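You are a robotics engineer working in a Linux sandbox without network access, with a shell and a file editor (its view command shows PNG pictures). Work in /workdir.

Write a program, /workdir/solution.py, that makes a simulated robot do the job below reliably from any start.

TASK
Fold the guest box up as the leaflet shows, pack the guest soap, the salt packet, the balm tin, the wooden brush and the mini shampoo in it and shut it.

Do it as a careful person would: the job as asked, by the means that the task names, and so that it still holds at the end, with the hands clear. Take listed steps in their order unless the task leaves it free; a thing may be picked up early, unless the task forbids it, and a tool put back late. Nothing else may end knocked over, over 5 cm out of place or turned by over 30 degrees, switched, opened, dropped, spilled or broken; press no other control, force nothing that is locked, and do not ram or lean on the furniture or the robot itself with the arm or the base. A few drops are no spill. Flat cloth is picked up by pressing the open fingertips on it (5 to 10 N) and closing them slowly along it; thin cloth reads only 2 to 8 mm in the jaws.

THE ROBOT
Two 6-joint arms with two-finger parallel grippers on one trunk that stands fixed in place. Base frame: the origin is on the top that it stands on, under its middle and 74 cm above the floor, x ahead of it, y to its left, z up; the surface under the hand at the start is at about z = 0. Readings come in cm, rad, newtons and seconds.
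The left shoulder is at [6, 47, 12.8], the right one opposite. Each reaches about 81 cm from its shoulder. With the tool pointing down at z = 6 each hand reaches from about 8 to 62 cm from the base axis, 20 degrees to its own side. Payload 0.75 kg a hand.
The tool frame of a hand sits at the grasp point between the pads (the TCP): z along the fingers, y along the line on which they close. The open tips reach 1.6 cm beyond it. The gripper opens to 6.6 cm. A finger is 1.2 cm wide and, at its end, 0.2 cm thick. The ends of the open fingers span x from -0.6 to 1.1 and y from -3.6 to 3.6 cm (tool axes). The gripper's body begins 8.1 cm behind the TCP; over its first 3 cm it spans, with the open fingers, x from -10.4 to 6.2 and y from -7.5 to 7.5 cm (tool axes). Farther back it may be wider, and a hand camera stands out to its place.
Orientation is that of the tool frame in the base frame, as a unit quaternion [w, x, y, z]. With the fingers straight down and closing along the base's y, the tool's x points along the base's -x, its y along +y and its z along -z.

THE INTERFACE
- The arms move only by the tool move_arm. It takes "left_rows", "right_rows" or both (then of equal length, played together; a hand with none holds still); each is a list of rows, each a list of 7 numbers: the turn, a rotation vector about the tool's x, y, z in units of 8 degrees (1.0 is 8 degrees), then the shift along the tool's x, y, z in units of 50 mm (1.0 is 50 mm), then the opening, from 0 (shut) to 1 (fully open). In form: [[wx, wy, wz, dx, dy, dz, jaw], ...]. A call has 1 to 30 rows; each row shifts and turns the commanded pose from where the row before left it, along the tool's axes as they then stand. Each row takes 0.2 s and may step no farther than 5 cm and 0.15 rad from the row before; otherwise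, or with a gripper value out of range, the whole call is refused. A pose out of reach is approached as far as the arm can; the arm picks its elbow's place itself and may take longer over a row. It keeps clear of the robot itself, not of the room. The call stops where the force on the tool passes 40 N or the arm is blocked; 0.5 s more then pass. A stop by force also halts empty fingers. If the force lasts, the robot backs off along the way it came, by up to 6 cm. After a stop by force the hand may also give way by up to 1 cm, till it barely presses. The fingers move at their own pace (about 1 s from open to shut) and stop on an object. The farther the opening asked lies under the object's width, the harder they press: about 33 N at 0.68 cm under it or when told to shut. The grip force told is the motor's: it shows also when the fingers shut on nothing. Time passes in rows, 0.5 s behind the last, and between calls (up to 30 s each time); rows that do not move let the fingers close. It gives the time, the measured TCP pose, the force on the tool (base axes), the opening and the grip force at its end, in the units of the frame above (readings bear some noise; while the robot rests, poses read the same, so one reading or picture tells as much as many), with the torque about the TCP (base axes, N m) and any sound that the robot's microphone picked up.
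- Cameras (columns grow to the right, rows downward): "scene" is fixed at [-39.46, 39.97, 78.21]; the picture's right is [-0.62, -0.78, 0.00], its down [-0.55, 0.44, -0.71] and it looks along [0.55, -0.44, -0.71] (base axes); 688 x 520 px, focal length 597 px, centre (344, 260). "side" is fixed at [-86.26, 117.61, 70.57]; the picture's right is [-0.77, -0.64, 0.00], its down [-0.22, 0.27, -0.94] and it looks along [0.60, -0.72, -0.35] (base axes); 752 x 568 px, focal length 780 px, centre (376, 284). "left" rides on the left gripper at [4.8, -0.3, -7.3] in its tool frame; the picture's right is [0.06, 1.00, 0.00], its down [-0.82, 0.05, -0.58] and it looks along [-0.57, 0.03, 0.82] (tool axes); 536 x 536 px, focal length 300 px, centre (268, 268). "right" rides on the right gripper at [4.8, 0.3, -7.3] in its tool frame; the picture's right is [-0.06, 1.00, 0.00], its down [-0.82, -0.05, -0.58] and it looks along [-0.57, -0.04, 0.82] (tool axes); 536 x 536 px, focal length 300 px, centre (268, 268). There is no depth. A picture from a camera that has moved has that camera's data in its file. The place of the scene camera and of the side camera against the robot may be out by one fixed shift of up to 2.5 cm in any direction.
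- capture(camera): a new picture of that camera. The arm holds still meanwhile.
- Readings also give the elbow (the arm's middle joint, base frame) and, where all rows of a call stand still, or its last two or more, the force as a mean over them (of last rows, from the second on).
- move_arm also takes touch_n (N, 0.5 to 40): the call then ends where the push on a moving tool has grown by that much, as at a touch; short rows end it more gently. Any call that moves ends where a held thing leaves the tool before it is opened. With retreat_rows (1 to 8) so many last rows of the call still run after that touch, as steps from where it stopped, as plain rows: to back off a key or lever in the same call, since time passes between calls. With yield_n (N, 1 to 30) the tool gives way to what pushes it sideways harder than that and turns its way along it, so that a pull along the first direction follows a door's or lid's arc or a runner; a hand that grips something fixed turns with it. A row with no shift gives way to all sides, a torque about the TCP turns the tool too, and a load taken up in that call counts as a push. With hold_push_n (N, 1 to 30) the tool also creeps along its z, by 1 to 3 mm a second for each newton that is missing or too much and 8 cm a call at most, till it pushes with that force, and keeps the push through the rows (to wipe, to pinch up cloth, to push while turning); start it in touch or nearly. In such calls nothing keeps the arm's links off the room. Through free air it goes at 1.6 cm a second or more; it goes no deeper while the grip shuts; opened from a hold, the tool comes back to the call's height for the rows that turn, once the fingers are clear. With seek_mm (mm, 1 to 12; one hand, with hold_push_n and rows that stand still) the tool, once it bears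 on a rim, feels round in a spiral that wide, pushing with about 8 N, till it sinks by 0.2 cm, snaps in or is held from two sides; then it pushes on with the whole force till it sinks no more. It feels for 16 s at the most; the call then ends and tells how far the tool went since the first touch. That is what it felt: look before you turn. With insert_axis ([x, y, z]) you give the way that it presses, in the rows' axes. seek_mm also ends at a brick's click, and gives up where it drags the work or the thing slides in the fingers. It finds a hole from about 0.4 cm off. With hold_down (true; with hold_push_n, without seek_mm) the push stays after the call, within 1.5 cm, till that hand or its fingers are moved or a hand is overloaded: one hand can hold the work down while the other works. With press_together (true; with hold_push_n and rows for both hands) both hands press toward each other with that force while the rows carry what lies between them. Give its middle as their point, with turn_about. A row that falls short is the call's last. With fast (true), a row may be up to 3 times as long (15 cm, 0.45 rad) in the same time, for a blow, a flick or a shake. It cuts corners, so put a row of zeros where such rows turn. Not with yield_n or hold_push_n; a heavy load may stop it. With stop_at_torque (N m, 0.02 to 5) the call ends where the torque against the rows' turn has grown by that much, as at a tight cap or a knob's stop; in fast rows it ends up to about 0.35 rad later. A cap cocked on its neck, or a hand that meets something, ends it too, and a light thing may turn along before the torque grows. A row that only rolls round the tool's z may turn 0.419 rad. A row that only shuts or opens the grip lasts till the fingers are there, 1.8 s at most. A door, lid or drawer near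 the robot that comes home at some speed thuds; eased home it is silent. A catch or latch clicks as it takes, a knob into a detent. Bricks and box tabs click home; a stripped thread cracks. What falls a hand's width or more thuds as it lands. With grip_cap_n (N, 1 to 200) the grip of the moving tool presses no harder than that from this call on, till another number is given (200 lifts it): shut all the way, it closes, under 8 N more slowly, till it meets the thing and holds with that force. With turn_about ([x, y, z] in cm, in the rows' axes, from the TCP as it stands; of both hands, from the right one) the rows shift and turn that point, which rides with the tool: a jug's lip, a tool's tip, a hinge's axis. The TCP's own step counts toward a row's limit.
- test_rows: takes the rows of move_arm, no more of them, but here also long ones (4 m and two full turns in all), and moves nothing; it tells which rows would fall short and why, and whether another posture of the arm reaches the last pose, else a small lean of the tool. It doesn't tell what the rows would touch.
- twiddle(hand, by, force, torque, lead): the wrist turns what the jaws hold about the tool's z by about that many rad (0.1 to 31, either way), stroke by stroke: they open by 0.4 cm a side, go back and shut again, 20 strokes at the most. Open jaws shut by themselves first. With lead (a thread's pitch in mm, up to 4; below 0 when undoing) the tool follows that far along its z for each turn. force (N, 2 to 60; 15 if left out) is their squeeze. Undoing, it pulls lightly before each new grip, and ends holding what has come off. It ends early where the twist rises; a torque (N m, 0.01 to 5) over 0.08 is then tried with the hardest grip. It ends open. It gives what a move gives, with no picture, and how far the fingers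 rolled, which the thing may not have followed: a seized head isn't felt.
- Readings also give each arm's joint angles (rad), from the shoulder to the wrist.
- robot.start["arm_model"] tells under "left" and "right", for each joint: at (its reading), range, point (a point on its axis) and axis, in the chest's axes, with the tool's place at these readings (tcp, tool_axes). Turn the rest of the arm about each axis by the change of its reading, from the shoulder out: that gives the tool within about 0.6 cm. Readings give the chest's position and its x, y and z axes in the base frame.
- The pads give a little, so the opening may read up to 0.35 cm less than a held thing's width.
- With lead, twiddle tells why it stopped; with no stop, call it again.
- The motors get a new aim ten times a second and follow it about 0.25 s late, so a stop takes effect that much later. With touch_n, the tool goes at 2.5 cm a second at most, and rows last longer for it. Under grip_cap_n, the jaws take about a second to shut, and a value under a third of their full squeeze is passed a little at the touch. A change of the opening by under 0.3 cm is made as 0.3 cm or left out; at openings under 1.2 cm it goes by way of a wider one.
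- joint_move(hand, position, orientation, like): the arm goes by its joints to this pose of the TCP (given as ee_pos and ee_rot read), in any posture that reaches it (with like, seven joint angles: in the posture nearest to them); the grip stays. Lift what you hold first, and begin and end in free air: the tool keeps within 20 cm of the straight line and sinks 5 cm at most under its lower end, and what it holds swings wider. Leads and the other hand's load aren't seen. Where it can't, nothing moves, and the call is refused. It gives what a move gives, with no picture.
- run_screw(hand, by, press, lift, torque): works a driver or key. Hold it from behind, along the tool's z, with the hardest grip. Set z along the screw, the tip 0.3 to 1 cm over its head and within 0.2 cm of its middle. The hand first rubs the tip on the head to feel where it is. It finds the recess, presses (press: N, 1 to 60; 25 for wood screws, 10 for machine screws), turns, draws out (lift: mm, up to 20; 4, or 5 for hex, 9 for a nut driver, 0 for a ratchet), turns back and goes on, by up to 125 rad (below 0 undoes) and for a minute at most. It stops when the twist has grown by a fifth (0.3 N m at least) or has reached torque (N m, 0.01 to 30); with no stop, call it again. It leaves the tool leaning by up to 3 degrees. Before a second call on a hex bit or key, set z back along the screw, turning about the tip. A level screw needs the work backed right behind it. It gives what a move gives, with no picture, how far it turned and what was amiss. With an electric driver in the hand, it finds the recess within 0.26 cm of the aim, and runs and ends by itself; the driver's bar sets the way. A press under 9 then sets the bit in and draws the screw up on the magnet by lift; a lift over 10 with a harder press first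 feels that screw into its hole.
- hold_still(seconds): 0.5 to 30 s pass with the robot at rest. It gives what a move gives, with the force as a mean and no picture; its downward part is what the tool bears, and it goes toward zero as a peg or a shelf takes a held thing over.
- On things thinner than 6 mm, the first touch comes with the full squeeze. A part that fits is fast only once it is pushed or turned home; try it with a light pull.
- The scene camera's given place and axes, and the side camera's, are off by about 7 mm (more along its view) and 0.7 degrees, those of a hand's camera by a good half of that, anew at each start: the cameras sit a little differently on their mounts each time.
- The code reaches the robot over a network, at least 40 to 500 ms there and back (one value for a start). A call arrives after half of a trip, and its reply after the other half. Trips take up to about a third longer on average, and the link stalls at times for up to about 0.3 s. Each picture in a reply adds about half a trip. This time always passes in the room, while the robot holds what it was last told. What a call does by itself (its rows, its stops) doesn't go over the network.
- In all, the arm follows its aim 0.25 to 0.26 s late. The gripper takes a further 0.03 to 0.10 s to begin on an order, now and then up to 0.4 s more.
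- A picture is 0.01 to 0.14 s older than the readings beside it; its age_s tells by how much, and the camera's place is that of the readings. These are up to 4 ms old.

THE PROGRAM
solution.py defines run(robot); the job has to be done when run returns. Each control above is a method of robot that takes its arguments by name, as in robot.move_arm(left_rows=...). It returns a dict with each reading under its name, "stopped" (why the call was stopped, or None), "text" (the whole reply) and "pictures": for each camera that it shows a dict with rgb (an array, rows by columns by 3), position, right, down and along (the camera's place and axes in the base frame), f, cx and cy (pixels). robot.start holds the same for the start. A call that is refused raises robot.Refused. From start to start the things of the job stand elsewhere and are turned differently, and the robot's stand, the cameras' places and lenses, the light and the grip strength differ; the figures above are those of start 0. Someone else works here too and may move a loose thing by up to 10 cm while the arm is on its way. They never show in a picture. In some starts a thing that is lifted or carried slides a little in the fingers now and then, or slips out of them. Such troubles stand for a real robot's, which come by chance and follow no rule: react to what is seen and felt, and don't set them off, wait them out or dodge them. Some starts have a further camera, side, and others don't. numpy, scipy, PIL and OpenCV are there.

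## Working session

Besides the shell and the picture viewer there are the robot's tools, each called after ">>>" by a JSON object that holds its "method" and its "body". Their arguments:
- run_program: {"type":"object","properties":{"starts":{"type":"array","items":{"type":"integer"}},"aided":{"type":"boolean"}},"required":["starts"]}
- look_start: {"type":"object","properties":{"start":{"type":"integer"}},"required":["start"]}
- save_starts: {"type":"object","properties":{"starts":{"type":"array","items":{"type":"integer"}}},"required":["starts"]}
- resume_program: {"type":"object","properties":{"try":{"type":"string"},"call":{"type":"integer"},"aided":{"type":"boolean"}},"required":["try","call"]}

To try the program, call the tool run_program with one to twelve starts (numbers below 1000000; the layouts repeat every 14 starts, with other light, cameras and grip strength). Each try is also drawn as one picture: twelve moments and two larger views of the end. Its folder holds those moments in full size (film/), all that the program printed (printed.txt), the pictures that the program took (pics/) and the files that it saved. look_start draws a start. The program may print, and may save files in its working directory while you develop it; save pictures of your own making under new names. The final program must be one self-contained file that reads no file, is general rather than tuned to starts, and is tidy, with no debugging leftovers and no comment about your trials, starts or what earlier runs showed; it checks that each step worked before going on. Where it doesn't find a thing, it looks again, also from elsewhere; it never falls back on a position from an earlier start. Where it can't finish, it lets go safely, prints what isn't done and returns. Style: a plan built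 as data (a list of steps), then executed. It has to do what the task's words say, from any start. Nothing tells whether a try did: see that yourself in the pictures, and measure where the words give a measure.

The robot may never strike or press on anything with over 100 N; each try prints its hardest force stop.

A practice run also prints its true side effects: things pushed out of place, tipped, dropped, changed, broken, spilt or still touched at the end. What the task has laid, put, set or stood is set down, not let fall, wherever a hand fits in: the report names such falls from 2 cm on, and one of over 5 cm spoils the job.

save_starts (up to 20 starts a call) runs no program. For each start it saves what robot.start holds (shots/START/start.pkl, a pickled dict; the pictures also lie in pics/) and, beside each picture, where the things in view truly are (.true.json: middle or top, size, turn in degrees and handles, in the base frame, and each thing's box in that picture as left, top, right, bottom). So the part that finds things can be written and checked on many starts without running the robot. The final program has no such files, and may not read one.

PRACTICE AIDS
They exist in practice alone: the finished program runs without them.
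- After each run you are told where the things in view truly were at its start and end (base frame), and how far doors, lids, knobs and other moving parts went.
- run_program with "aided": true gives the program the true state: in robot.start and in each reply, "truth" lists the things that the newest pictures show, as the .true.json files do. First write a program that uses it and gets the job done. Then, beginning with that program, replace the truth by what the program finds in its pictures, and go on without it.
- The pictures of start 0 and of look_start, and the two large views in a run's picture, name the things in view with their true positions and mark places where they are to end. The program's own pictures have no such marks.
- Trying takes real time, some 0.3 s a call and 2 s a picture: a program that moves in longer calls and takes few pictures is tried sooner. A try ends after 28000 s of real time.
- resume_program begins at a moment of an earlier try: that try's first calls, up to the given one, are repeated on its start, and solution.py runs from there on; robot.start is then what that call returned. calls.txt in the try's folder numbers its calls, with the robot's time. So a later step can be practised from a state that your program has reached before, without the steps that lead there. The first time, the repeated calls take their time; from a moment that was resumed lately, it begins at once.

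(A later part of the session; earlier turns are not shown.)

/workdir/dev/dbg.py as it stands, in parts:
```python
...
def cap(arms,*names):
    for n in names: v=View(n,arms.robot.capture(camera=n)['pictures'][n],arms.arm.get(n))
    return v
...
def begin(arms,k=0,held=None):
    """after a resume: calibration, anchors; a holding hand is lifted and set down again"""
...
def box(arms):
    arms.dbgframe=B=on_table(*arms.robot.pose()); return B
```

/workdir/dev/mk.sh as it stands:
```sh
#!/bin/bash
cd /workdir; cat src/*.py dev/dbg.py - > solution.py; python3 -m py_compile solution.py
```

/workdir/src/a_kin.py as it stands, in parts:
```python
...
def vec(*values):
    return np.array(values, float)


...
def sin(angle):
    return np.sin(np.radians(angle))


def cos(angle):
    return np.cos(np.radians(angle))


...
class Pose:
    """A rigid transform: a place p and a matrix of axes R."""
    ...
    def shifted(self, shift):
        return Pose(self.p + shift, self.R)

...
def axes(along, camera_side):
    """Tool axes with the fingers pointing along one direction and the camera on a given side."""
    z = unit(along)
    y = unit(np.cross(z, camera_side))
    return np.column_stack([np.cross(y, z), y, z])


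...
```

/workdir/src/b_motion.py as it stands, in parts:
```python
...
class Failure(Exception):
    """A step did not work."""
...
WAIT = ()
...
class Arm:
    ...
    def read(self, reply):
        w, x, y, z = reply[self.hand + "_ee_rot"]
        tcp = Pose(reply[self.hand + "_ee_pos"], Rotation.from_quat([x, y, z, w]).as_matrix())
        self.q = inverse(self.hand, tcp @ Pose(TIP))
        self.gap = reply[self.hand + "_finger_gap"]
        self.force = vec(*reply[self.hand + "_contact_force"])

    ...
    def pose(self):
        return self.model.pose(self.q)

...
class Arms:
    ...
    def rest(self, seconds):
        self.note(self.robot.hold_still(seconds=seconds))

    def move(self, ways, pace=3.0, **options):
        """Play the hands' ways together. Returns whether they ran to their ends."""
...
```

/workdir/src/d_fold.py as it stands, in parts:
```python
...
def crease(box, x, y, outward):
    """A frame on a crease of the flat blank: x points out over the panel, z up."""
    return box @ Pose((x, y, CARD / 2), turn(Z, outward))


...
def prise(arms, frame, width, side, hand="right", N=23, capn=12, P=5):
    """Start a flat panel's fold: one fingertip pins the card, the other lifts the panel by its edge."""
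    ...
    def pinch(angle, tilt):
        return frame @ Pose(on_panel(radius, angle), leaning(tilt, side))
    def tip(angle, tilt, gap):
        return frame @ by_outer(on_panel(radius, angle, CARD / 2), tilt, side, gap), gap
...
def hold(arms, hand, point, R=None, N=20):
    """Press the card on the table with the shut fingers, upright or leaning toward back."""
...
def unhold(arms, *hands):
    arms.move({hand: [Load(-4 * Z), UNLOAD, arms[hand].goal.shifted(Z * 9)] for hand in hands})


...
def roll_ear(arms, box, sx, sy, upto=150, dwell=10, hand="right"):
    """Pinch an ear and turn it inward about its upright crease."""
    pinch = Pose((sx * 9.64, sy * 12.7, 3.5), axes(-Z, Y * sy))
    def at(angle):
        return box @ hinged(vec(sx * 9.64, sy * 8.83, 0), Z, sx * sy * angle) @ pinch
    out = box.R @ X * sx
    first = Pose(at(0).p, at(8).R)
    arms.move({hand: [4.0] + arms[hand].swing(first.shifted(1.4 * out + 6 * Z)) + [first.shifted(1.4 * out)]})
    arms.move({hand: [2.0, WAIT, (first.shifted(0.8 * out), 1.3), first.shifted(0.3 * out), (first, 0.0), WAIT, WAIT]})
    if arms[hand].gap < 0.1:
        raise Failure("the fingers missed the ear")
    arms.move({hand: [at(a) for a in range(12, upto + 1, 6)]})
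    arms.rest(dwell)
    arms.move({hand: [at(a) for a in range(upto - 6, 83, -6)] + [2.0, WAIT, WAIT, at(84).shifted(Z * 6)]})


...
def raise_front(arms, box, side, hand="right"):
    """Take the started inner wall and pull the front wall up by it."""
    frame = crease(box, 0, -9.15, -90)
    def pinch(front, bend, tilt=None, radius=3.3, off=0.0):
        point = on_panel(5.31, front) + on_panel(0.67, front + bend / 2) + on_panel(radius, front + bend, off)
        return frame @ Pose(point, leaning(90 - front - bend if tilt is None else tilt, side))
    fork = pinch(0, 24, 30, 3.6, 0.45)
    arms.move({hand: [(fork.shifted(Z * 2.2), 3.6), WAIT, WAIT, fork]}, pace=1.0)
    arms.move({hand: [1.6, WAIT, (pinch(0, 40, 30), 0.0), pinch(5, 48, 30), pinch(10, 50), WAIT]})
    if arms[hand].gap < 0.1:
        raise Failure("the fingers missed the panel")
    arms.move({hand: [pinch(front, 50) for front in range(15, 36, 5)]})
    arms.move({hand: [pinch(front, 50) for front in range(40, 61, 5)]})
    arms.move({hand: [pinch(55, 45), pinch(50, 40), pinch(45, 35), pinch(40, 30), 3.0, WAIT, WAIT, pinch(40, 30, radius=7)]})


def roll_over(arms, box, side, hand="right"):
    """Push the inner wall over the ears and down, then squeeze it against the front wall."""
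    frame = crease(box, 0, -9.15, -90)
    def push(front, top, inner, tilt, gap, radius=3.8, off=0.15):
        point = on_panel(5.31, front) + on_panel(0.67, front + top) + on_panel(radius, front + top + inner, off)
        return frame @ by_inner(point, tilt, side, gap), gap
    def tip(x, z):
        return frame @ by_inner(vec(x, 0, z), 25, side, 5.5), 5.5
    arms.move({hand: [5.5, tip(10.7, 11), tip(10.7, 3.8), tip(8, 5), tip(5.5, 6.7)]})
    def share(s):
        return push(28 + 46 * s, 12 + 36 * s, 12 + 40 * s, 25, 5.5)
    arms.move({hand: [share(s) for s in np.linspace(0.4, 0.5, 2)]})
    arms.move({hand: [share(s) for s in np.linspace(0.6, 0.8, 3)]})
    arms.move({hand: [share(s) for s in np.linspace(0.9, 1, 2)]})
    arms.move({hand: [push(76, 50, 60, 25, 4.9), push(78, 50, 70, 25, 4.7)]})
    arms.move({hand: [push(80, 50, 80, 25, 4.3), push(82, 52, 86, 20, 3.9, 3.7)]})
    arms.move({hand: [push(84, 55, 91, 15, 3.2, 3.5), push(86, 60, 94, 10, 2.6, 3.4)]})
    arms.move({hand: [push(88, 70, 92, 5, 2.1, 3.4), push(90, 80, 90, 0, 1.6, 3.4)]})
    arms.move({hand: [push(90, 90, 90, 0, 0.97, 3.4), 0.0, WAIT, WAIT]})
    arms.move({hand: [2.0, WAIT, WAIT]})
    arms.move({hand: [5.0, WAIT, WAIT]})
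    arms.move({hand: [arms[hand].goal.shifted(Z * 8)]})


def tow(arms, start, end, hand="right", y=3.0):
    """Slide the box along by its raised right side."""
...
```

>>> {"method": "resume_program", "body": {"try": "034_start0", "call": 59, "aided": true}}

```text
start 0: the program ran to its end; ended at 257 s after 23 calls; force stops 0; side effects: none; picture: runs/051_start0/film.png
truly, at the start (base frame, cm): guest box middle [6.9, -17.6, 0.2], turned -6.0 degrees; guest soap middle [36.8, -44.6, 1.1], turned 117.0 degrees; guest box inside top [6.9, -17.5, 0.3], turned -6.0 degrees; salt packet middle [38.5, 27.4, 1.1], turned -124.0 degrees; balm tin middle [25.6, -33.0, 1.0], turned 54.0 degrees; wooden brush middle [4.0, 30.7, 1.1], turned 99.0 degrees; mini shampoo middle [23.2, 28.4, 1.1], turned -113.0 degrees; guest box leaflet middle [38.9, -0.6, 13.3], turned -77.0 degrees; guest box right lid wing middle [20.5, 4.6, 0.2], turned to 0.0 degrees (shut 90.0, open 0.0); guest box right side middle [19.2, -18.9, 0.2], turned to 0.0 degrees (shut 90.0, open 0.0); guest box right front ear middle [18.0, -30.6, 0.2], turned to -0.0 degrees (shut 90.0, open 0.0); guest box right back ear middle [20.3, -7.2, 0.2], turned to 0.0 degrees (shut 90.0, open 0.0); guest box lid flap middle [10.3, 16.2, 0.2], turned to 0.0 degrees (shut 90.0, open 0.0); guest box lid middle [9.2, 5.4, 0.2], turned to 0.0 degrees (shut 90.0, open 0.0); pocket tissue pack middle [54.0, 37.0, 5.3], turned -98.0 degrees; guest box front wall middle [5.7, -29.4, 0.2], turned to -0.0 degrees (shut 90.0, open 0.0)
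truly, at the end (base frame, cm): guest box middle [6.8, -22.2, 0.2], turned -5.0 degrees; guest soap middle [36.8, -44.6, 1.1], turned 117.0 degrees; guest box inside top [6.8, -22.1, 0.3], turned -5.0 degrees; salt packet middle [38.5, 27.4, 1.1], turned -124.0 degrees; balm tin middle [25.6, -33.0, 1.0], turned 54.0 degrees; wooden brush middle [4.0, 30.7, 1.1], turned 99.0 degrees; mini shampoo middle [23.2, 28.4, 1.1], turned -113.0 degrees; guest box left side middle [-2.9, -21.4, 2.8], turned to 89.1 degrees (shut 90.0, open 0.0); guest box left back ear middle [-2.7, -9.8, 2.8], turned to -16.2 degrees (shut 90.0, open 0.0); guest box left front ear middle [-4.6, -33.0, 2.8], turned to -16.0 degrees (shut 90.0, open 0.0); guest box back wall middle [7.8, -10.4, 0.2], turned to 0.0 degrees (shut 90.0, open 0.0); guest box front wall middle [5.8, -34.0, 0.2], turned to 0.0 degrees (shut 90.0, open 0.0); guest box wall top middle [5.6, -37.0, 0.2], turned to -0.0 degrees (shut 90.0, open 0.0); guest box right side middle [16.5, -23.0, 2.8], turned to 88.1 degrees (shut 90.0, open 0.0); guest box inner wall middle [5.3, -39.9, 0.2], turned to -0.0 degrees (shut 90.0, open 0.0); guest box right back ear middle [18.1, -11.5, 2.8], turned to -13.3 degrees (shut 90.0, open 0.0)
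truly, parts that move: guest box right lid wing turns from 90 (shut) to 0 (open) degrees: 0 at the start, 0 to 0.1 on the way, 0.1 at the end; guest box right side turns from 90 (shut) to 0 (open) degrees: 0 at the start, 0 to 148 on the way, 88.1 at the end; guest box right front ear turns from 90 (shut) to 0 (open) degrees: -0 at the start, -27.8 to -0 on the way, -13.3 at the end; guest box right back ear turns from 90 (shut) to 0 (open) degrees: 0 at the start, -27.8 to 0 on the way, -13.3 at the end; guest box lid flap turns from 90 (shut) to 0 (open) degrees: 0 at the start, 0 to 0 on the way, 0 at the end; guest box lid turns from 90 (shut) to 0 (open) degrees: 0 at the start, 0 to 0 on the way, 0 at the end; guest box front wall turns from 90 (shut) to 0 (open) degrees: -0 at the start, -0 to -0 on the way, 0 at the end; guest box left side turns from 90 (shut) to 0 (open) degrees: 70.7 at the start, 70.2 to 149.2 on the way, 89.1 at the end
```

```bash
cd /workdir && cut -c1-200 runs/051_start0/log.txt | sed 's/ [LR]BE=8[89]//g'
```

```text
#3 cap scene | 6.5 -22.1 -5 LBE=-1 LFE=-1 LS=71 RBE=-1 RS=70
#5 199s r at -3.2 0.1 2.4 err 0.1 0.1 0.5 F 4 -4 25 gap 0.23 33 | 6.6 -22.0 -6 LBE=-1 LS=70 RBE=-10 RFE=-10 RS=143
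#7 206s r at -3.4 0.1 2.1 err -0.0 0.1 0.2 F 1 -2 16 gap 0.19 34 | 6.6 -22.0 -6 LBE=-1 LS=70 RBE=-27 RFE=-27 RS=147
#9 212s r at -3.4 0.1 2.1 err -0.1 0.1 0.1 F -0 -1 16 gap 0.19 32 | 6.6 -22.0 -6 LBE=-1 LS=70 RBE=-28 RFE=-28 RS=148
#11 219s r at -3.4 0.1 2.1 err -0.1 0.1 0.1 F -0 -2 18 gap 0.19 34 | 6.6 -22.0 -6 LBE=-1 LS=70 RBE=-28 RFE=-28 RS=148
#12 223s r at -0.1 0.1 9.1 err -0.1 0.1 0.1 F -0 0 -2 gap 3.97 0 | 6.6 -22.1 -5 LBE=-1 LS=70 RBE=-13 RFE=-13 RS=88
#13 cap scene | 6.6 -22.1 -5 LBE=-1 LS=70 RBE=-13 RFE=-13 RS=88
#15 233s r at -3.2 0.0 2.3 err 0.4 0.0 0.7 F 6 7 27 gap 0.23 33 | 6.7 -22.1 -4 LBE=-10 LFE=-10 LS=143 RBE=-13 RS=88
#17 239s r at -3.4 0.0 2.0 err 0.1 0.0 0.4 F 3 4 18 gap 0.19 33 | 6.7 -22.1 -4 LBE=-28 LFE=-28 LS=148 RBE=-13 RS=88
#19 246s r at -3.4 -0.0 2.0 err 0.1 -0.0 0.3 F 2 3 18 gap 0.21 34 | 6.7 -22.1 -4 LBE=-31 LFE=-31 LS=149 RBE=-13 RS=88
#21 252s r at -3.4 0.0 1.9 err 0.1 0.0 0.3 F 2 3 18 gap 0.21 33 | 6.7 -22.1 -4 LBE=-33 LFE=-32 LS=149 RBE=-13 RS=88
#22 257s r at -0.1 0.0 9.1 err -0.1 0.0 0.1 F 1 -1 -3 gap 3.97 0 | 6.8 -22.2 -5 LBE=-16 LFE=-16 LS=89 RBE=-13 RS=88
#23 cap scene | 6.8 -22.2 -5 LBE=-16 LFE=-16 LS=89 RBE=-13 RS=88
```

```bash
cd /workdir && python3 - <<'EOF'
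s=open('/workdir/src/d_fold.py').read()
s=s.replace("first.shifted(1.4 * out + 6 * Z)) + [first.shifted(1.4 * out)]","first.shifted(out + 6 * Z)) + [first.shifted(out)]").replace("(first.shifted(0.8 * out), 1.3)","(first.shifted(0.6 * out), 1.3)")
i=s.index('    arms.move({hand: [1.6, WAIT, (pinch(0, 40, 30)'); j=s.index('def roll_over(')
s=s[:i]+'''    arms.move({hand: [1.6, WAIT, (pinch(0, 40, 30), 0.0), pinch(3, 48, 30), pinch(5, 55), WAIT]})
    if arms[hand].gap < 0.1:
        raise Failure("the fingers missed the panel")
    arms.move({hand: [pinch(5, bend) for bend in range(60, 116, 5)]})
    arms.rest(4)
    arms.move({hand: [pinch(front, 120 - front) for front in range(10, 56, 5)]})
    arms.rest(2)
    arms.move({hand: [pinch(50, 65), pinch(45, 65), pinch(40, 65), pinch(35, 65), 3.0, WAIT, WAIT, pinch(35, 65, radius=7)]})


'''+s[j:]
i=s.index('    arms.move({hand: [5.5, tip(10.7'); j=s.index('    arms.move({hand: [push(90, 90, 90, 0')
s=s[:i]+'''    arms.move({hand: [5.5, tip(7, 11), tip(7, 7)]})
    def share(s):
        return push(35 + 45 * s, 30 + 20 * s, 35 + 20 * s, 25, 5.5, 4.0)
    arms.move({hand: [share(s) for s in np.linspace(0.0, 0.4, 5)]})
    arms.move({hand: [share(s) for s in np.linspace(0.5, 0.7, 3)]})
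    arms.move({hand: [share(s) for s in np.linspace(0.8, 1, 3)]})
    arms.move({hand: [push(82, 55, 60, 25, 4.9), push(84, 60, 65, 25, 4.5)]})
    arms.move({hand: [push(86, 65, 70, 20, 3.9, 3.7)]})
    arms.move({hand: [push(88, 70, 75, 15, 3.2, 3.5), push(90, 75, 78, 10, 2.6, 3.4)]})
    arms.move({hand: [push(90, 80, 82, 5, 2.0, 3.4), push(90, 85, 86, 0, 1.5, 3.4)]})
'''+s[j:]
open('/workdir/src/d_fold.py','w').write(s)
EOF
dev/mk.sh <<'EOF'
def experiment(arms,spy):
    begin(arms,0); arms.quiet=1
    tow(arms,spy.pose(),vec(4,-20.5,6))
    cap(arms,'scene')
    hold(arms,'left',box(arms)@vec(4,34,0),axes(-Z,Y-X),20)
    for sx,sy in ((1,1),(-1,1),(-1,-1),(1,-1)):
        roll_ear(arms,box(arms),sx,sy,150 if sy<0 else 156,5)
        cap(arms,'scene')
    unhold(arms,'left')
    tow(arms,spy.pose(),vec(14.5,-17,13))
    cap(arms,'scene'); arms.quiet=0
    for k in range(3):
        arms.dbgframe=F=crease(box(arms),0,-14.46,-90)
        ok=prise(arms,F,5.79,-1)
        cap(arms,'scene')
        if spy.T['guest box inner wall']['now']+spy.T['guest box wall top']['now']>12: break
    lean = axes(-Z * cos(38) - Y * sin(38), Y)
    arms.move({'left':[Pose((15,12,11),axes(-Z,Y)),Pose((15,-8,11),lean)]})
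    hold(arms, "left", box(arms) @ vec(-0.5, 4, 0), lean, 24)
    raise_front(arms,box(arms),-1)
    cap(arms,'scene')
    roll_over(arms,box(arms),-1)
    cap(arms,'scene','right')
EOF
```

```text
(no output)
```

>>> {"method": "resume_program", "body": {"try": "051_start0", "call": 82, "aided": true}}

```text
start 0: the program ran to its end; ended at 476 s after 68 calls; force stops 1, the hardest at 50 N; side effects: guest box inner is still touched; picture: runs/052_start0/film.png
truly, at the start (base frame, cm): guest box middle [6.9, -17.6, 0.2], turned -6.0 degrees; guest soap middle [36.8, -44.6, 1.1], turned 117.0 degrees; guest box inside top [6.9, -17.5, 0.3], turned -6.0 degrees; salt packet middle [38.5, 27.4, 1.1], turned -124.0 degrees; balm tin middle [25.6, -33.0, 1.0], turned 54.0 degrees; wooden brush middle [4.0, 30.7, 1.1], turned 99.0 degrees; mini shampoo middle [23.2, 28.4, 1.1], turned -113.0 degrees; guest box leaflet middle [38.9, -0.6, 13.3], turned -77.0 degrees; guest box right lid wing middle [20.5, 4.6, 0.2], turned to 0.0 degrees (shut 90.0, open 0.0); guest box right side middle [19.2, -18.9, 0.2], turned to 0.0 degrees (shut 90.0, open 0.0); guest box right front ear middle [18.0, -30.6, 0.2], turned to -0.0 degrees (shut 90.0, open 0.0); guest box right back ear middle [20.3, -7.2, 0.2], turned to 0.0 degrees (shut 90.0, open 0.0); guest box lid flap middle [10.3, 16.2, 0.2], turned to 0.0 degrees (shut 90.0, open 0.0); guest box lid middle [9.2, 5.4, 0.2], turned to 0.0 degrees (shut 90.0, open 0.0); pocket tissue pack middle [54.0, 37.0, 5.3], turned -98.0 degrees; guest box front wall middle [5.7, -29.4, 0.2], turned to -0.0 degrees (shut 90.0, open 0.0)
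truly, at the end (base frame, cm): guest box middle [13.6, -15.7, 0.2], turned 14.0 degrees; guest soap middle [36.8, -44.6, 1.1], turned 117.0 degrees; guest box inside top [13.5, -15.5, 0.3], turned 14.0 degrees; salt packet middle [38.5, 27.4, 1.1], turned -124.0 degrees; balm tin middle [29.7, -31.8, 1.0], turned 41.0 degrees; wooden brush middle [4.0, 30.7, 1.1], turned 99.0 degrees; mini shampoo middle [23.2, 28.4, 1.1], turned -113.0 degrees; guest box inner wall middle [16.4, -26.8, 4.6], turned to 114.4 degrees (shut 90.0, open 0.0); guest box wall top middle [16.9, -29.0, 3.5], turned to 11.6 degrees (shut 90.0, open 0.0); guest box front wall middle [16.3, -26.7, 1.7], turned to 35.4 degrees (shut 90.0, open 0.0); guest box back wall middle [10.7, -4.2, 0.2], turned to 0.1 degrees (shut 90.0, open 0.0); guest box right front ear middle [22.2, -22.5, 2.8], turned to 92.8 degrees (shut 90.0, open 0.0); guest box left back ear middle [4.9, -8.7, 2.8], turned to 89.2 degrees (shut 90.0, open 0.0); guest box right back ear middle [18.0, -5.4, 2.8], turned to 89.1 degrees (shut 90.0, open 0.0); guest box left front ear middle [9.2, -25.9, 2.8], turned to 89.4 degrees (shut 90.0, open 0.0); guest box left side middle [4.2, -18.0, 2.8], turned to 90.6 degrees (shut 90.0, open 0.0)
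truly, parts that move: guest box right lid wing turns from 90 (shut) to 0 (open) degrees: 0 at the start, 0 to 0.2 on the way, 0.2 at the end; guest box right side turns from 90 (shut) to 0 (open) degrees: 0 at the start, 0 to 148 on the way, 85.7 at the end; guest box right front ear turns from 90 (shut) to 0 (open) degrees: -0 at the start, -27.8 to 150.6 on the way, 92.8 at the end; guest box right back ear turns from 90 (shut) to 0 (open) degrees: 0 at the start, -27.8 to 154.4 on the way, 89.1 at the end; guest box lid flap turns from 90 (shut) to 0 (open) degrees: 0 at the start, -0.1 to 1.1 on the way, 0 at the end; guest box lid turns from 90 (shut) to 0 (open) degrees: 0 at the start, -0.3 to 0 on the way, -0 at the end; guest box front wall turns from 90 (shut) to 0 (open) degrees: -0 at the start, -0.5 to 54.4 on the way, 35.4 at the end; guest box left side turns from 90 (shut) to 0 (open) degrees: 70.7 at the start, 70.2 to 149.2 on the way, 90.6 at the end
```

```bash
cd /workdir && cut -c1-200 runs/052_start0/log.txt | sed 's/ [LR]BE=8[89]//g'
```

```text
#3 cap scene | 6.8 -22.2 -5 LBE=-16 LFE=-16 LS=89 RBE=-13 RS=88
#6 cap scene | 4.3 -20.5 6 LBE=-16 LS=89 RBE=-13 RFE=-13 RS=86
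#15 cap scene | 4.6 -20.5 6 LBE=-16 LS=89 RS=89
#22 cap scene | 4.9 -20.5 7 LS=89 RS=89
#29 cap scene | 4.8 -20.5 6 FW=1 LFE=88 LS=90 RFE=-13
#35 cap scene | 5.0 -20.5 7 LFE=87 RFE=88 RS=89
#39 cap scene | 14.2 -17.2 13 RFE=88 RS=86
#40 403s r at 3.4 0.1 0.2 err 0.1 0.1 0.1 F 2 -5 27 gap 6.48 0 | 14.2 -17.2 13 LFE=87 RFE=88
#41 405s r at 2.5 0.2 -0.1 err 0.2 0.2 0.2 F 4 -3 6 gap 6.44 0 | 14.1 -16.9 13 LFE=87 RFE=88
#42 412s r at 2.6 0.2 -0.1 err 0.1 0.1 0.0 F 4 -0 26 gap 6.06 10 | 14.2 -17.1 13 LFE=87 RFE=88
#43 415s r at 1.2 0.2 1.9 err -0.2 0.1 -0.2 F 3 1 16 gap 4.83 0 | 14.2 -17.1 13 IW=4 LFE=87 RFE=88 RS=86
#44 417s r at 1.2 0.2 1.9 err -0.2 0.1 -0.2 F 5 0 15 gap 4.83 0 | 14.2 -17.1 13 IW=4 LFE=87 RFE=88 RS=86
#45 420s r at 2.2 0.2 4.1 err -0.0 0.1 -0.1 F -0 -0 -2 gap 6.59 0 | 13.9 -16.7 14 IW=4 LFE=87 RFE=88 WT=1
#46 cap scene | 13.9 -16.7 14 IW=4 LFE=87 RFE=88 WT=1
#47 423s r at 3.4 0.0 0.2 err 0.1 0.0 0.1 F 2 -4 22 gap 6.59 0 | 13.9 -16.7 14 IW=4 LFE=87 RFE=88 WT=1
#48 424s r at 2.6 0.2 -0.1 err 0.2 0.2 0.2 F 9 -5 15 gap 6.59 0 | 13.7 -16.1 14 IW=4 LFE=87 RFE=88 WT=1
#49 432s r at 2.7 0.3 -0.1 err 0.1 0.1 0.0 F 7 2 33 gap 6.29 9 | 13.8 -16.3 14 IW=4 LFE=87 RFE=88 WT=1
#50 435s r at 1.5 0.3 2.1 err 0.1 0.1 -0.1 F 9 -0 17 gap 5.17 7 | 13.8 -16.2 14 IW=44 LFE=87 RFE=88 RS=86 WT=11
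#51 437s r at 1.4 0.3 2.1 err -0.0 0.1 -0.1 F 8 -0 14 gap 5.17 6 | 13.7 -16.1 14 IW=44 LFE=87 RFE=88 RS=86 WT=11
#52 440s r at 2.3 0.3 4.1 err -0.0 0.1 -0.2 F -1 1 -2 gap 6.57 0 | 13.6 -15.7 14 IW=20 LFE=87 RFE=88 WT=1
#53 cap scene | 13.6 -15.7 14 IW=20 LFE=87 RFE=88 WT=1
#54 443s l at -22.8 3.2 10.8 err -0.2 0.0 -0.1 F -4 -1 -1 gap 0.0 26 | 13.6 -15.7 14 IW=20 LFE=87 RFE=88 RS=86 WT=1
#55 446s l at -0.5 3.8 0.5 err -0.0 -0.2 0.3 F 1 1 6 gap 0.0 26 | 13.6 -15.9 14 IW=20 LS=89 RFE=88 RS=86 WT=1
#56 447s l at -0.6 3.9 0.5 err -0.1 -0.1 -0.0 F -2 -9 20 gap 0.0 26 | 13.6 -15.8 14 IW=20 LS=89 RFE=88 RS=86 WT=1
#57 450s r at 0.1 -18.8 1.5 err 0.1 -0.2 0.1 F 0 1 3 gap 3.57 0 | 13.6 -15.8 14 IW=20 LS=89 RFE=88 RS=86 WT=1
#58 453s r at 0.0 -16.9 4.0 err 0.0 -0.3 0.1 F -2 -4 -2 gap 0.17 32 | 13.6 -15.8 14 FW=5 IW=43 LS=89 RFE=88 RS=86 WT=11
#59 456s r at 0.1 -13.2 4.2 err 0.1 -0.1 0.2 F 1 -3 0 gap 0.17 33 | 13.6 -15.8 14 FW=7 IW=99 LFE=87 LS=89 RFE=88 WT=14
#61 463s r at 0.1 -10.6 8.2 err 0.1 -0.1 0.2 F 1 -4 -3 gap 0.17 33 | 13.6 -15.7 14 FW=54 IW=61 LFE=87 LS=89 RFE=88 WT=5
#63 468s r at -0.1 -12.6 11.0 err -0.1 -0.0 0.3 F -0 1 -2 gap 2.98 0 | 13.6 -15.7 14 FW=27 IW=56 LS=89 RFE=88 RS=86 WT=3
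#64 cap scene | 13.6 -15.7 14 FW=27 IW=56 LS=89 RFE=88 RS=86 WT=3
#65 472s r at -0.0 -18.7 6.3 err -0.0 -0.1 0.3 F -0 1 2 gap 5.47 0 | 13.6 -15.7 14 FW=27 IW=56 LS=89 RFE=88 RS=86 WT=3
#66 474s r at 0.1 -12.3 7.2 err 0.1 -0.2 0.3 F -1 -3 0 gap 5.47 0 | 13.6 -15.7 14 FW=47 IW=79 LFE=87 LS=89 RFE=88 WT=6
#67 475s r at 0.2 -10.0 6.4 err 0.2 -0.1 0.4 F -2 -4 4 gap 5.49 0 | 13.6 -15.7 14 FW=32 IW=94 LFE=87 LS=89 RFE=88 WT=8
   !! ['stopped in row 3 (right hand): the force on the tool passed its limit at 50 N (the readings are from after the stop); the commanded pose is now the measured one']
#68 476s r at 0.2 -9.1 5.7 err 0.0 0.0 0.0 F -1 -4 3 gap 5.49 1 | 13.6 -15.7 14 FW=35 IW=114 LFE=89 LS=91 RFE=93 WT=12
FAIL stopped
```

```bash
cd /workdir && ls && wc -l src/* dev/*.py && cat dev/mk.sh && cat src/a_kin.py src/b_motion.py
```

```text
__pycache__
dev
pics
runs
shots
solution.py
src
start0
tmp
  156 src/a_kin.py
  163 src/b_motion.py
  160 src/c_vision.py
  180 src/d_fold.py
  106 dev/dbg.py
   45 dev/errmodel.py
   37 dev/errmodel2.py
   26 dev/fitdead.py
   11 dev/fitkp.py
   26 dev/geo.py
   27 dev/layouts.py
   38 dev/lib0.py
  115 dev/lib1.py
   16 dev/mont.py
   14 dev/plot.py
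   15 dev/rect.py
   18 dev/refine_outline.py
   79 dev/vis0.py
 1232 total
#!/bin/bash
cd /workdir; cat src/*.py dev/dbg.py - > solution.py; python3 -m py_compile solution.py
import cv2
import numpy as np
from scipy.ndimage import map_coordinates
from scipy.optimize import least_squares
from scipy.spatial.transform import Rotation

# Lengths are in cm. Angles are in degrees, except joint angles and rotation vectors.

HANDS = ("left", "right")


# ---------------------------------------------------------------- geometry

def vec(*values):
    return np.array(values, float)


def unit(v):
    v = np.asarray(v, float)
    return v / np.linalg.norm(v)


def sin(angle):
    return np.sin(np.radians(angle))


def cos(angle):
    return np.cos(np.radians(angle))


def wrap(angle, period=360.0):
    return (angle + period / 2) % period - period / 2


def heading(v):
    return np.degrees(np.arctan2(v[1], v[0]))


def from_rotvec(v):
    return cv2.Rodrigues(np.asarray(v, float))[0]


def to_rotvec(matrix):
    return Rotation.from_matrix(matrix).as_rotvec()


def turn(axis, angle):
    return from_rotvec(unit(axis) * np.radians(angle))


X, Y, Z = np.eye(3)


class Pose:
    """A rigid transform: a place p and a matrix of axes R."""

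    def __init__(self, p=(0, 0, 0), R=np.eye(3)):
        self.p, self.R = np.array(p, float), R

    def __matmul__(self, other):
        if isinstance(other, Pose):
            return Pose(self.p + self.R @ other.p, self.R @ other.R)
        return np.asarray(other, float) @ self.R.T + self.p

    def inverse(self):
        return Pose(-self.R.T @ self.p, self.R.T)

    def shifted(self, shift):
        return Pose(self.p + shift, self.R)

    def toward(self, other, share):
        spin = from_rotvec(to_rotvec(self.R.T @ other.R) * share)
        return Pose(self.p + (other.p - self.p) * share, self.R @ spin)


def on_table(x, y, yaw):
    return Pose((x, y, 0), turn(Z, yaw))


def hinged(point, axis, angle):
    R = turn(axis, angle)
    return Pose(point - R @ point, R)


def axes(along, camera_side):
    """Tool axes with the fingers pointing along one direction and the camera on a given side."""
    z = unit(along)
    y = unit(np.cross(z, camera_side))
    return np.column_stack([np.cross(y, z), y, z])


# ---------------------------------------------------------------- arm kinematics

SHOULDER = {"left": vec(6, 47, 12.82), "right": vec(6, -47, 12.82)}
UPPER_ARM, FOREARM = vec(5.955, 0, 30), 30.0
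TIP = vec(0.35, 0, 1.6)                 # the middle between the fingertips, from the TCP
WRIST = vec(0, 0, -20) - TIP            # the wrist's centre, from that middle
FLANGE = np.column_stack([-Z, Y, X])
JOINT_LOW = vec(-3.0, -1.8, 0.25, -3.0, 0.2, -3.0)
JOINT_HIGH = vec(3.0, 1.2, 3.08, 3.0, 2.17, 3.0)


def arm_chain(hand, q):
    """The elbow's place and the fingertip pose at these joint angles."""
    waist = from_rotvec(Z * q[0])
    elbow = SHOULDER[hand] + waist @ from_rotvec(Y * q[1]) @ UPPER_ARM
    fore = waist @ from_rotvec(Y * (q[1] + q[2] - np.pi / 2))
    R = fore @ from_rotvec(X * q[3]) @ from_rotvec(Y * q[4]) @ from_rotvec(X * q[5]) @ FLANGE
    return elbow, Pose(elbow + fore[:, 0] * FOREARM - R @ WRIST, R)


def forward(hand, q):
    return arm_chain(hand, q)[1]


def inverse(hand, pose):
    """Joint angles for a fingertip pose; out of reach, those of the stretched arm."""
    w = pose @ WRIST - SHOULDER[hand]
    upper = np.linalg.norm(UPPER_ARM)
    reach = np.clip(np.linalg.norm(w), 2, upper + FOREARM - 1e-6)
    lift = np.arccos((upper ** 2 + reach ** 2 - FOREARM ** 2) / (2 * upper * reach))
    bend = np.arccos((reach ** 2 - upper ** 2 - FOREARM ** 2) / (2 * upper * FOREARM))
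    rise = np.arctan2(w[2], np.hypot(w[0], w[1])) + lift
    waist = np.arctan2(w[1], w[0])
    shoulder = np.arctan2(UPPER_ARM[2], UPPER_ARM[0]) - rise
    M = (from_rotvec(Z * waist) @ from_rotvec(Y * (bend - rise))).T @ pose.R @ FLANGE.T
    return vec(waist, shoulder, np.pi / 2 - shoulder - rise + bend, np.arctan2(M[1, 0], -M[2, 0]),
               np.arccos(np.clip(M[0, 0], -1, 1)), np.arctan2(M[0, 1], M[0, 2]))


MOUNT = {"left": Pose((4.8, -0.3, -7.3) - TIP, from_rotvec((-0.490, -0.462, 1.459))),
         "right": Pose((4.8, 0.3, -7.3) - TIP, from_rotvec((-0.469, -0.498, 1.574)))}
ERROR_SPREAD = np.r_[np.radians([0.8, 0.6, 0.8, 3, 3, 3]), [0.7, 0.7, 0.5], np.radians([0.3] * 3),
                     [0.7] * 3, np.radians([0.25] * 3)]


class Calibration:
    """How an arm differs from its readings: joint offsets, its base's place, its camera's mount."""

    def __init__(self, hand, values=np.zeros(18)):
        self.hand, self.values = hand, values
        self.offsets = values[:6]
        tilt = from_rotvec(values[9:12])
        self.base = Pose(SHOULDER[hand] - tilt @ SHOULDER[hand] + values[6:9], tilt)
        self.mount = Pose(MOUNT[hand].p + values[12:15], from_rotvec(values[15:]) @ MOUNT[hand].R)

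    def pose(self, q):
        return self.base @ forward(self.hand, q + self.offsets)

    def joints(self, pose):
        return inverse(self.hand, self.base.inverse() @ pose) - self.offsets

    def camera(self, q):
        return self.pose(q) @ self.mount


# ---------------------------------------------------------------- motion

class Failure(Exception):
    """A step did not work."""


FULL_GAP = 6.59
JOINT_STIFFNESS = vec(150, 225, 280, 75, 200, 10) * 100     # N cm per rad
HUB = {"left": vec(15, 20, 13), "right": vec(15, -20, 13)}
WAIT = ()


class Load:
    """A force that the hand is to exert, at a point given in the fingertip frame."""

    def __init__(self, force=(0, 0, 0), point=(0, 0, 0)):
        self.force, self.point = vec(*force), vec(*point)

    def deflection(self, hand, q):
        here = forward(hand, q) @ self.point
        levers = np.array([forward(hand, q + 1e-5 * e) @ self.point - here for e in np.eye(6)]) / 1e-5
        return levers @ self.force / JOINT_STIFFNESS


UNLOAD = Load()


def slack(hand, q, loaded):
    """How far each joint sags under the arm's weight, and how far its friction holds it back."""
    lever = np.linalg.norm((forward(hand, q) @ (0.8 * WRIST) - SHOULDER[hand])[:2])
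    return (np.radians([0, 0.027 * lever, 0.33, 0, 0, 0]),
            np.radians([0.11, 0.4 if loaded else 0.025 * lever, 0.48, 0.17, 0.32, 0.1]))


def tcp_at(hand, q):
    return forward(hand, q) @ Pose(-TIP)


def rows_between(a, b, pace, spin=0.115):
    travel = max(np.linalg.norm(a.p - b.p), np.linalg.norm(a @ -TIP - b @ -TIP))
    return max(1, int(np.ceil(max(travel / pace, np.linalg.norm(to_rotvec(a.R.T @ b.R)) / spin))))


class Arm:
    def __init__(self, hand, reply):
        self.hand = hand
        self.model = Calibration(hand)
        self.read(reply)
        self.jaw = self.gap
        self.resume()

    def read(self, reply):
        w, x, y, z = reply[self.hand + "_ee_rot"]
        tcp = Pose(reply[self.hand + "_ee_pos"], Rotation.from_quat([x, y, z, w]).as_matrix())
        self.q = inverse(self.hand, tcp @ Pose(TIP))
        self.gap = reply[self.hand + "_finger_gap"]
        self.force = vec(*reply[self.hand + "_contact_force"])

    def resume(self):
        """Take the measured posture as the commanded one, as the robot does after a stop."""
        self.sent, self.wanted, self.trend, self.load = self.q, self.q, np.zeros(6), UNLOAD

    @property
    def pose(self):
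        return self.model.pose(self.q)

    @property
    def goal(self):
        return self.model.pose(self.wanted)

    def reaches(self, pose, margin=0.0):
        q = self.model.joints(pose)
        return bool(np.all(q > JOINT_LOW + margin) and np.all(q < JOINT_HIGH - margin))

    def rows_to(self, q, jaw, load):
        """The rows that lead to q. Each joint is sent on by what sag, friction and the load take away."""
        sag, friction = slack(self.hand, q, load is not UNLOAD)
        if load is not self.load and q is self.wanted:
            self.trend = np.zeros(6)
        self.trend = np.clip(self.trend + (q - self.wanted) / np.radians(0.1), -1, 1)
        before = tcp_at(self.hand, self.sent)
        self.wanted, self.jaw, self.load = q, jaw, load
        self.sent = q - sag + friction * self.trend + load.deflection(self.hand, q)
        after = tcp_at(self.hand, self.sent)
        poses = [before.toward(after, s) for s in np.linspace(0, 1, rows_between(before, after, 4.8, 0.145) + 1)]
        steps = [a.inverse() @ b for a, b in zip(poses, poses[1:])]
        return [np.r_[np.degrees(to_rotvec(step.R)) / 8, step.p / 5, np.clip(jaw / FULL_GAP, 0, 1)].tolist()
                for step in steps]

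    def track(self, way, pace):
        """A way lists poses, jaw openings, loads, or tuples of these. Gives (joints, jaw, load) for each row."""
        pose, q, jaw, load, track = self.goal, self.wanted, self.jaw, self.load, []
        for station in way:
            postures = [q]
            for part in station if isinstance(station, tuple) else (station,):
                if isinstance(part, Load):
                    load = part
                elif isinstance(part, Pose):
                    between = [pose.toward(part, s) for s in np.linspace(0, 1, rows_between(pose, part, pace) + 1)[1:]]
                    if not all(map(self.reaches, between)):
                        raise Failure(f"the {self.hand} hand cannot reach {part.p.round(1)} {self.model.joints(part).round(2)}")
                    pose, postures = part, [self.model.joints(p) for p in between]
                else:
                    jaw = part
            track += [(posture, jaw, load) for posture in postures]
            q = postures[-1]
        return track

    def swing(self, pose):
        """A way to the pose that is straight in the joints. Large rolls are made where the hand has room."""
        stops = [self.wanted, self.model.joints(pose)]
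        if abs(stops[1][5] - stops[0][5]) > 1.2:
            hub = self.model.joints(Pose(HUB[self.hand], axes(-Z, X)))[:5]
            stops[1:1] = [np.r_[hub, q[5]] for q in stops]
        fine = [self.model.pose(q) for a, b in zip(stops, stops[1:]) for q in np.linspace(a, b, 150)]
        way = [fine[0]]
        for here, ahead in zip(fine[1:], fine[2:]):
            if rows_between(way[-1], ahead, 3.0) > 1:
                way.append(here)
        return way[1:] + [pose]


class Arms:
    """Both arms, moved by true fingertip poses."""

    def __init__(self, robot):
        self.robot = robot
        self.arm = {hand: Arm(hand, robot.start) for hand in HANDS}
        self.reply = robot.start

    def __getitem__(self, hand):
        return self.arm[hand]

    def note(self, reply):
        self.reply = reply
        for arm in self.arm.values():
            arm.read(reply)

    def anchor(self, hand):
        """Rows are relative; this fixes the commanded pose that they start from."""
        tcp = tcp_at(hand, self.arm[hand].sent)
        x, y, z, w = Rotation.from_matrix(tcp.R).as_quat().tolist()
        self.note(self.robot.joint_move(hand=hand, position=tcp.p.tolist(), orientation=[w, x, y, z]))

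    def rest(self, seconds):
        self.note(self.robot.hold_still(seconds=seconds))

    def move(self, ways, pace=3.0, **options):
        """Play the hands' ways together. Returns whether they ran to their ends."""
        tracks = {hand: self.arm[hand].track(way, pace) for hand, way in ways.items()}
        rows = {hand: [row for state in track for row in self.arm[hand].rows_to(*state)] for hand, track in tracks.items()}
        length = max(map(len, rows.values()))
        for own in rows.values():
            own += [[0.0] * 6 + own[-1][6:]] * (length - len(own))
        for first in range(0, length, 30):
            self.note(self.robot.move_arm(**{hand + "_rows": own[first:first + 30] for hand, own in rows.items()}, **options))
            if self.reply["stopped"] or "out of reach" in self.reply["text"]:
                for hand in ways:
                    self.arm[hand].resume()
                return False
        return True
```

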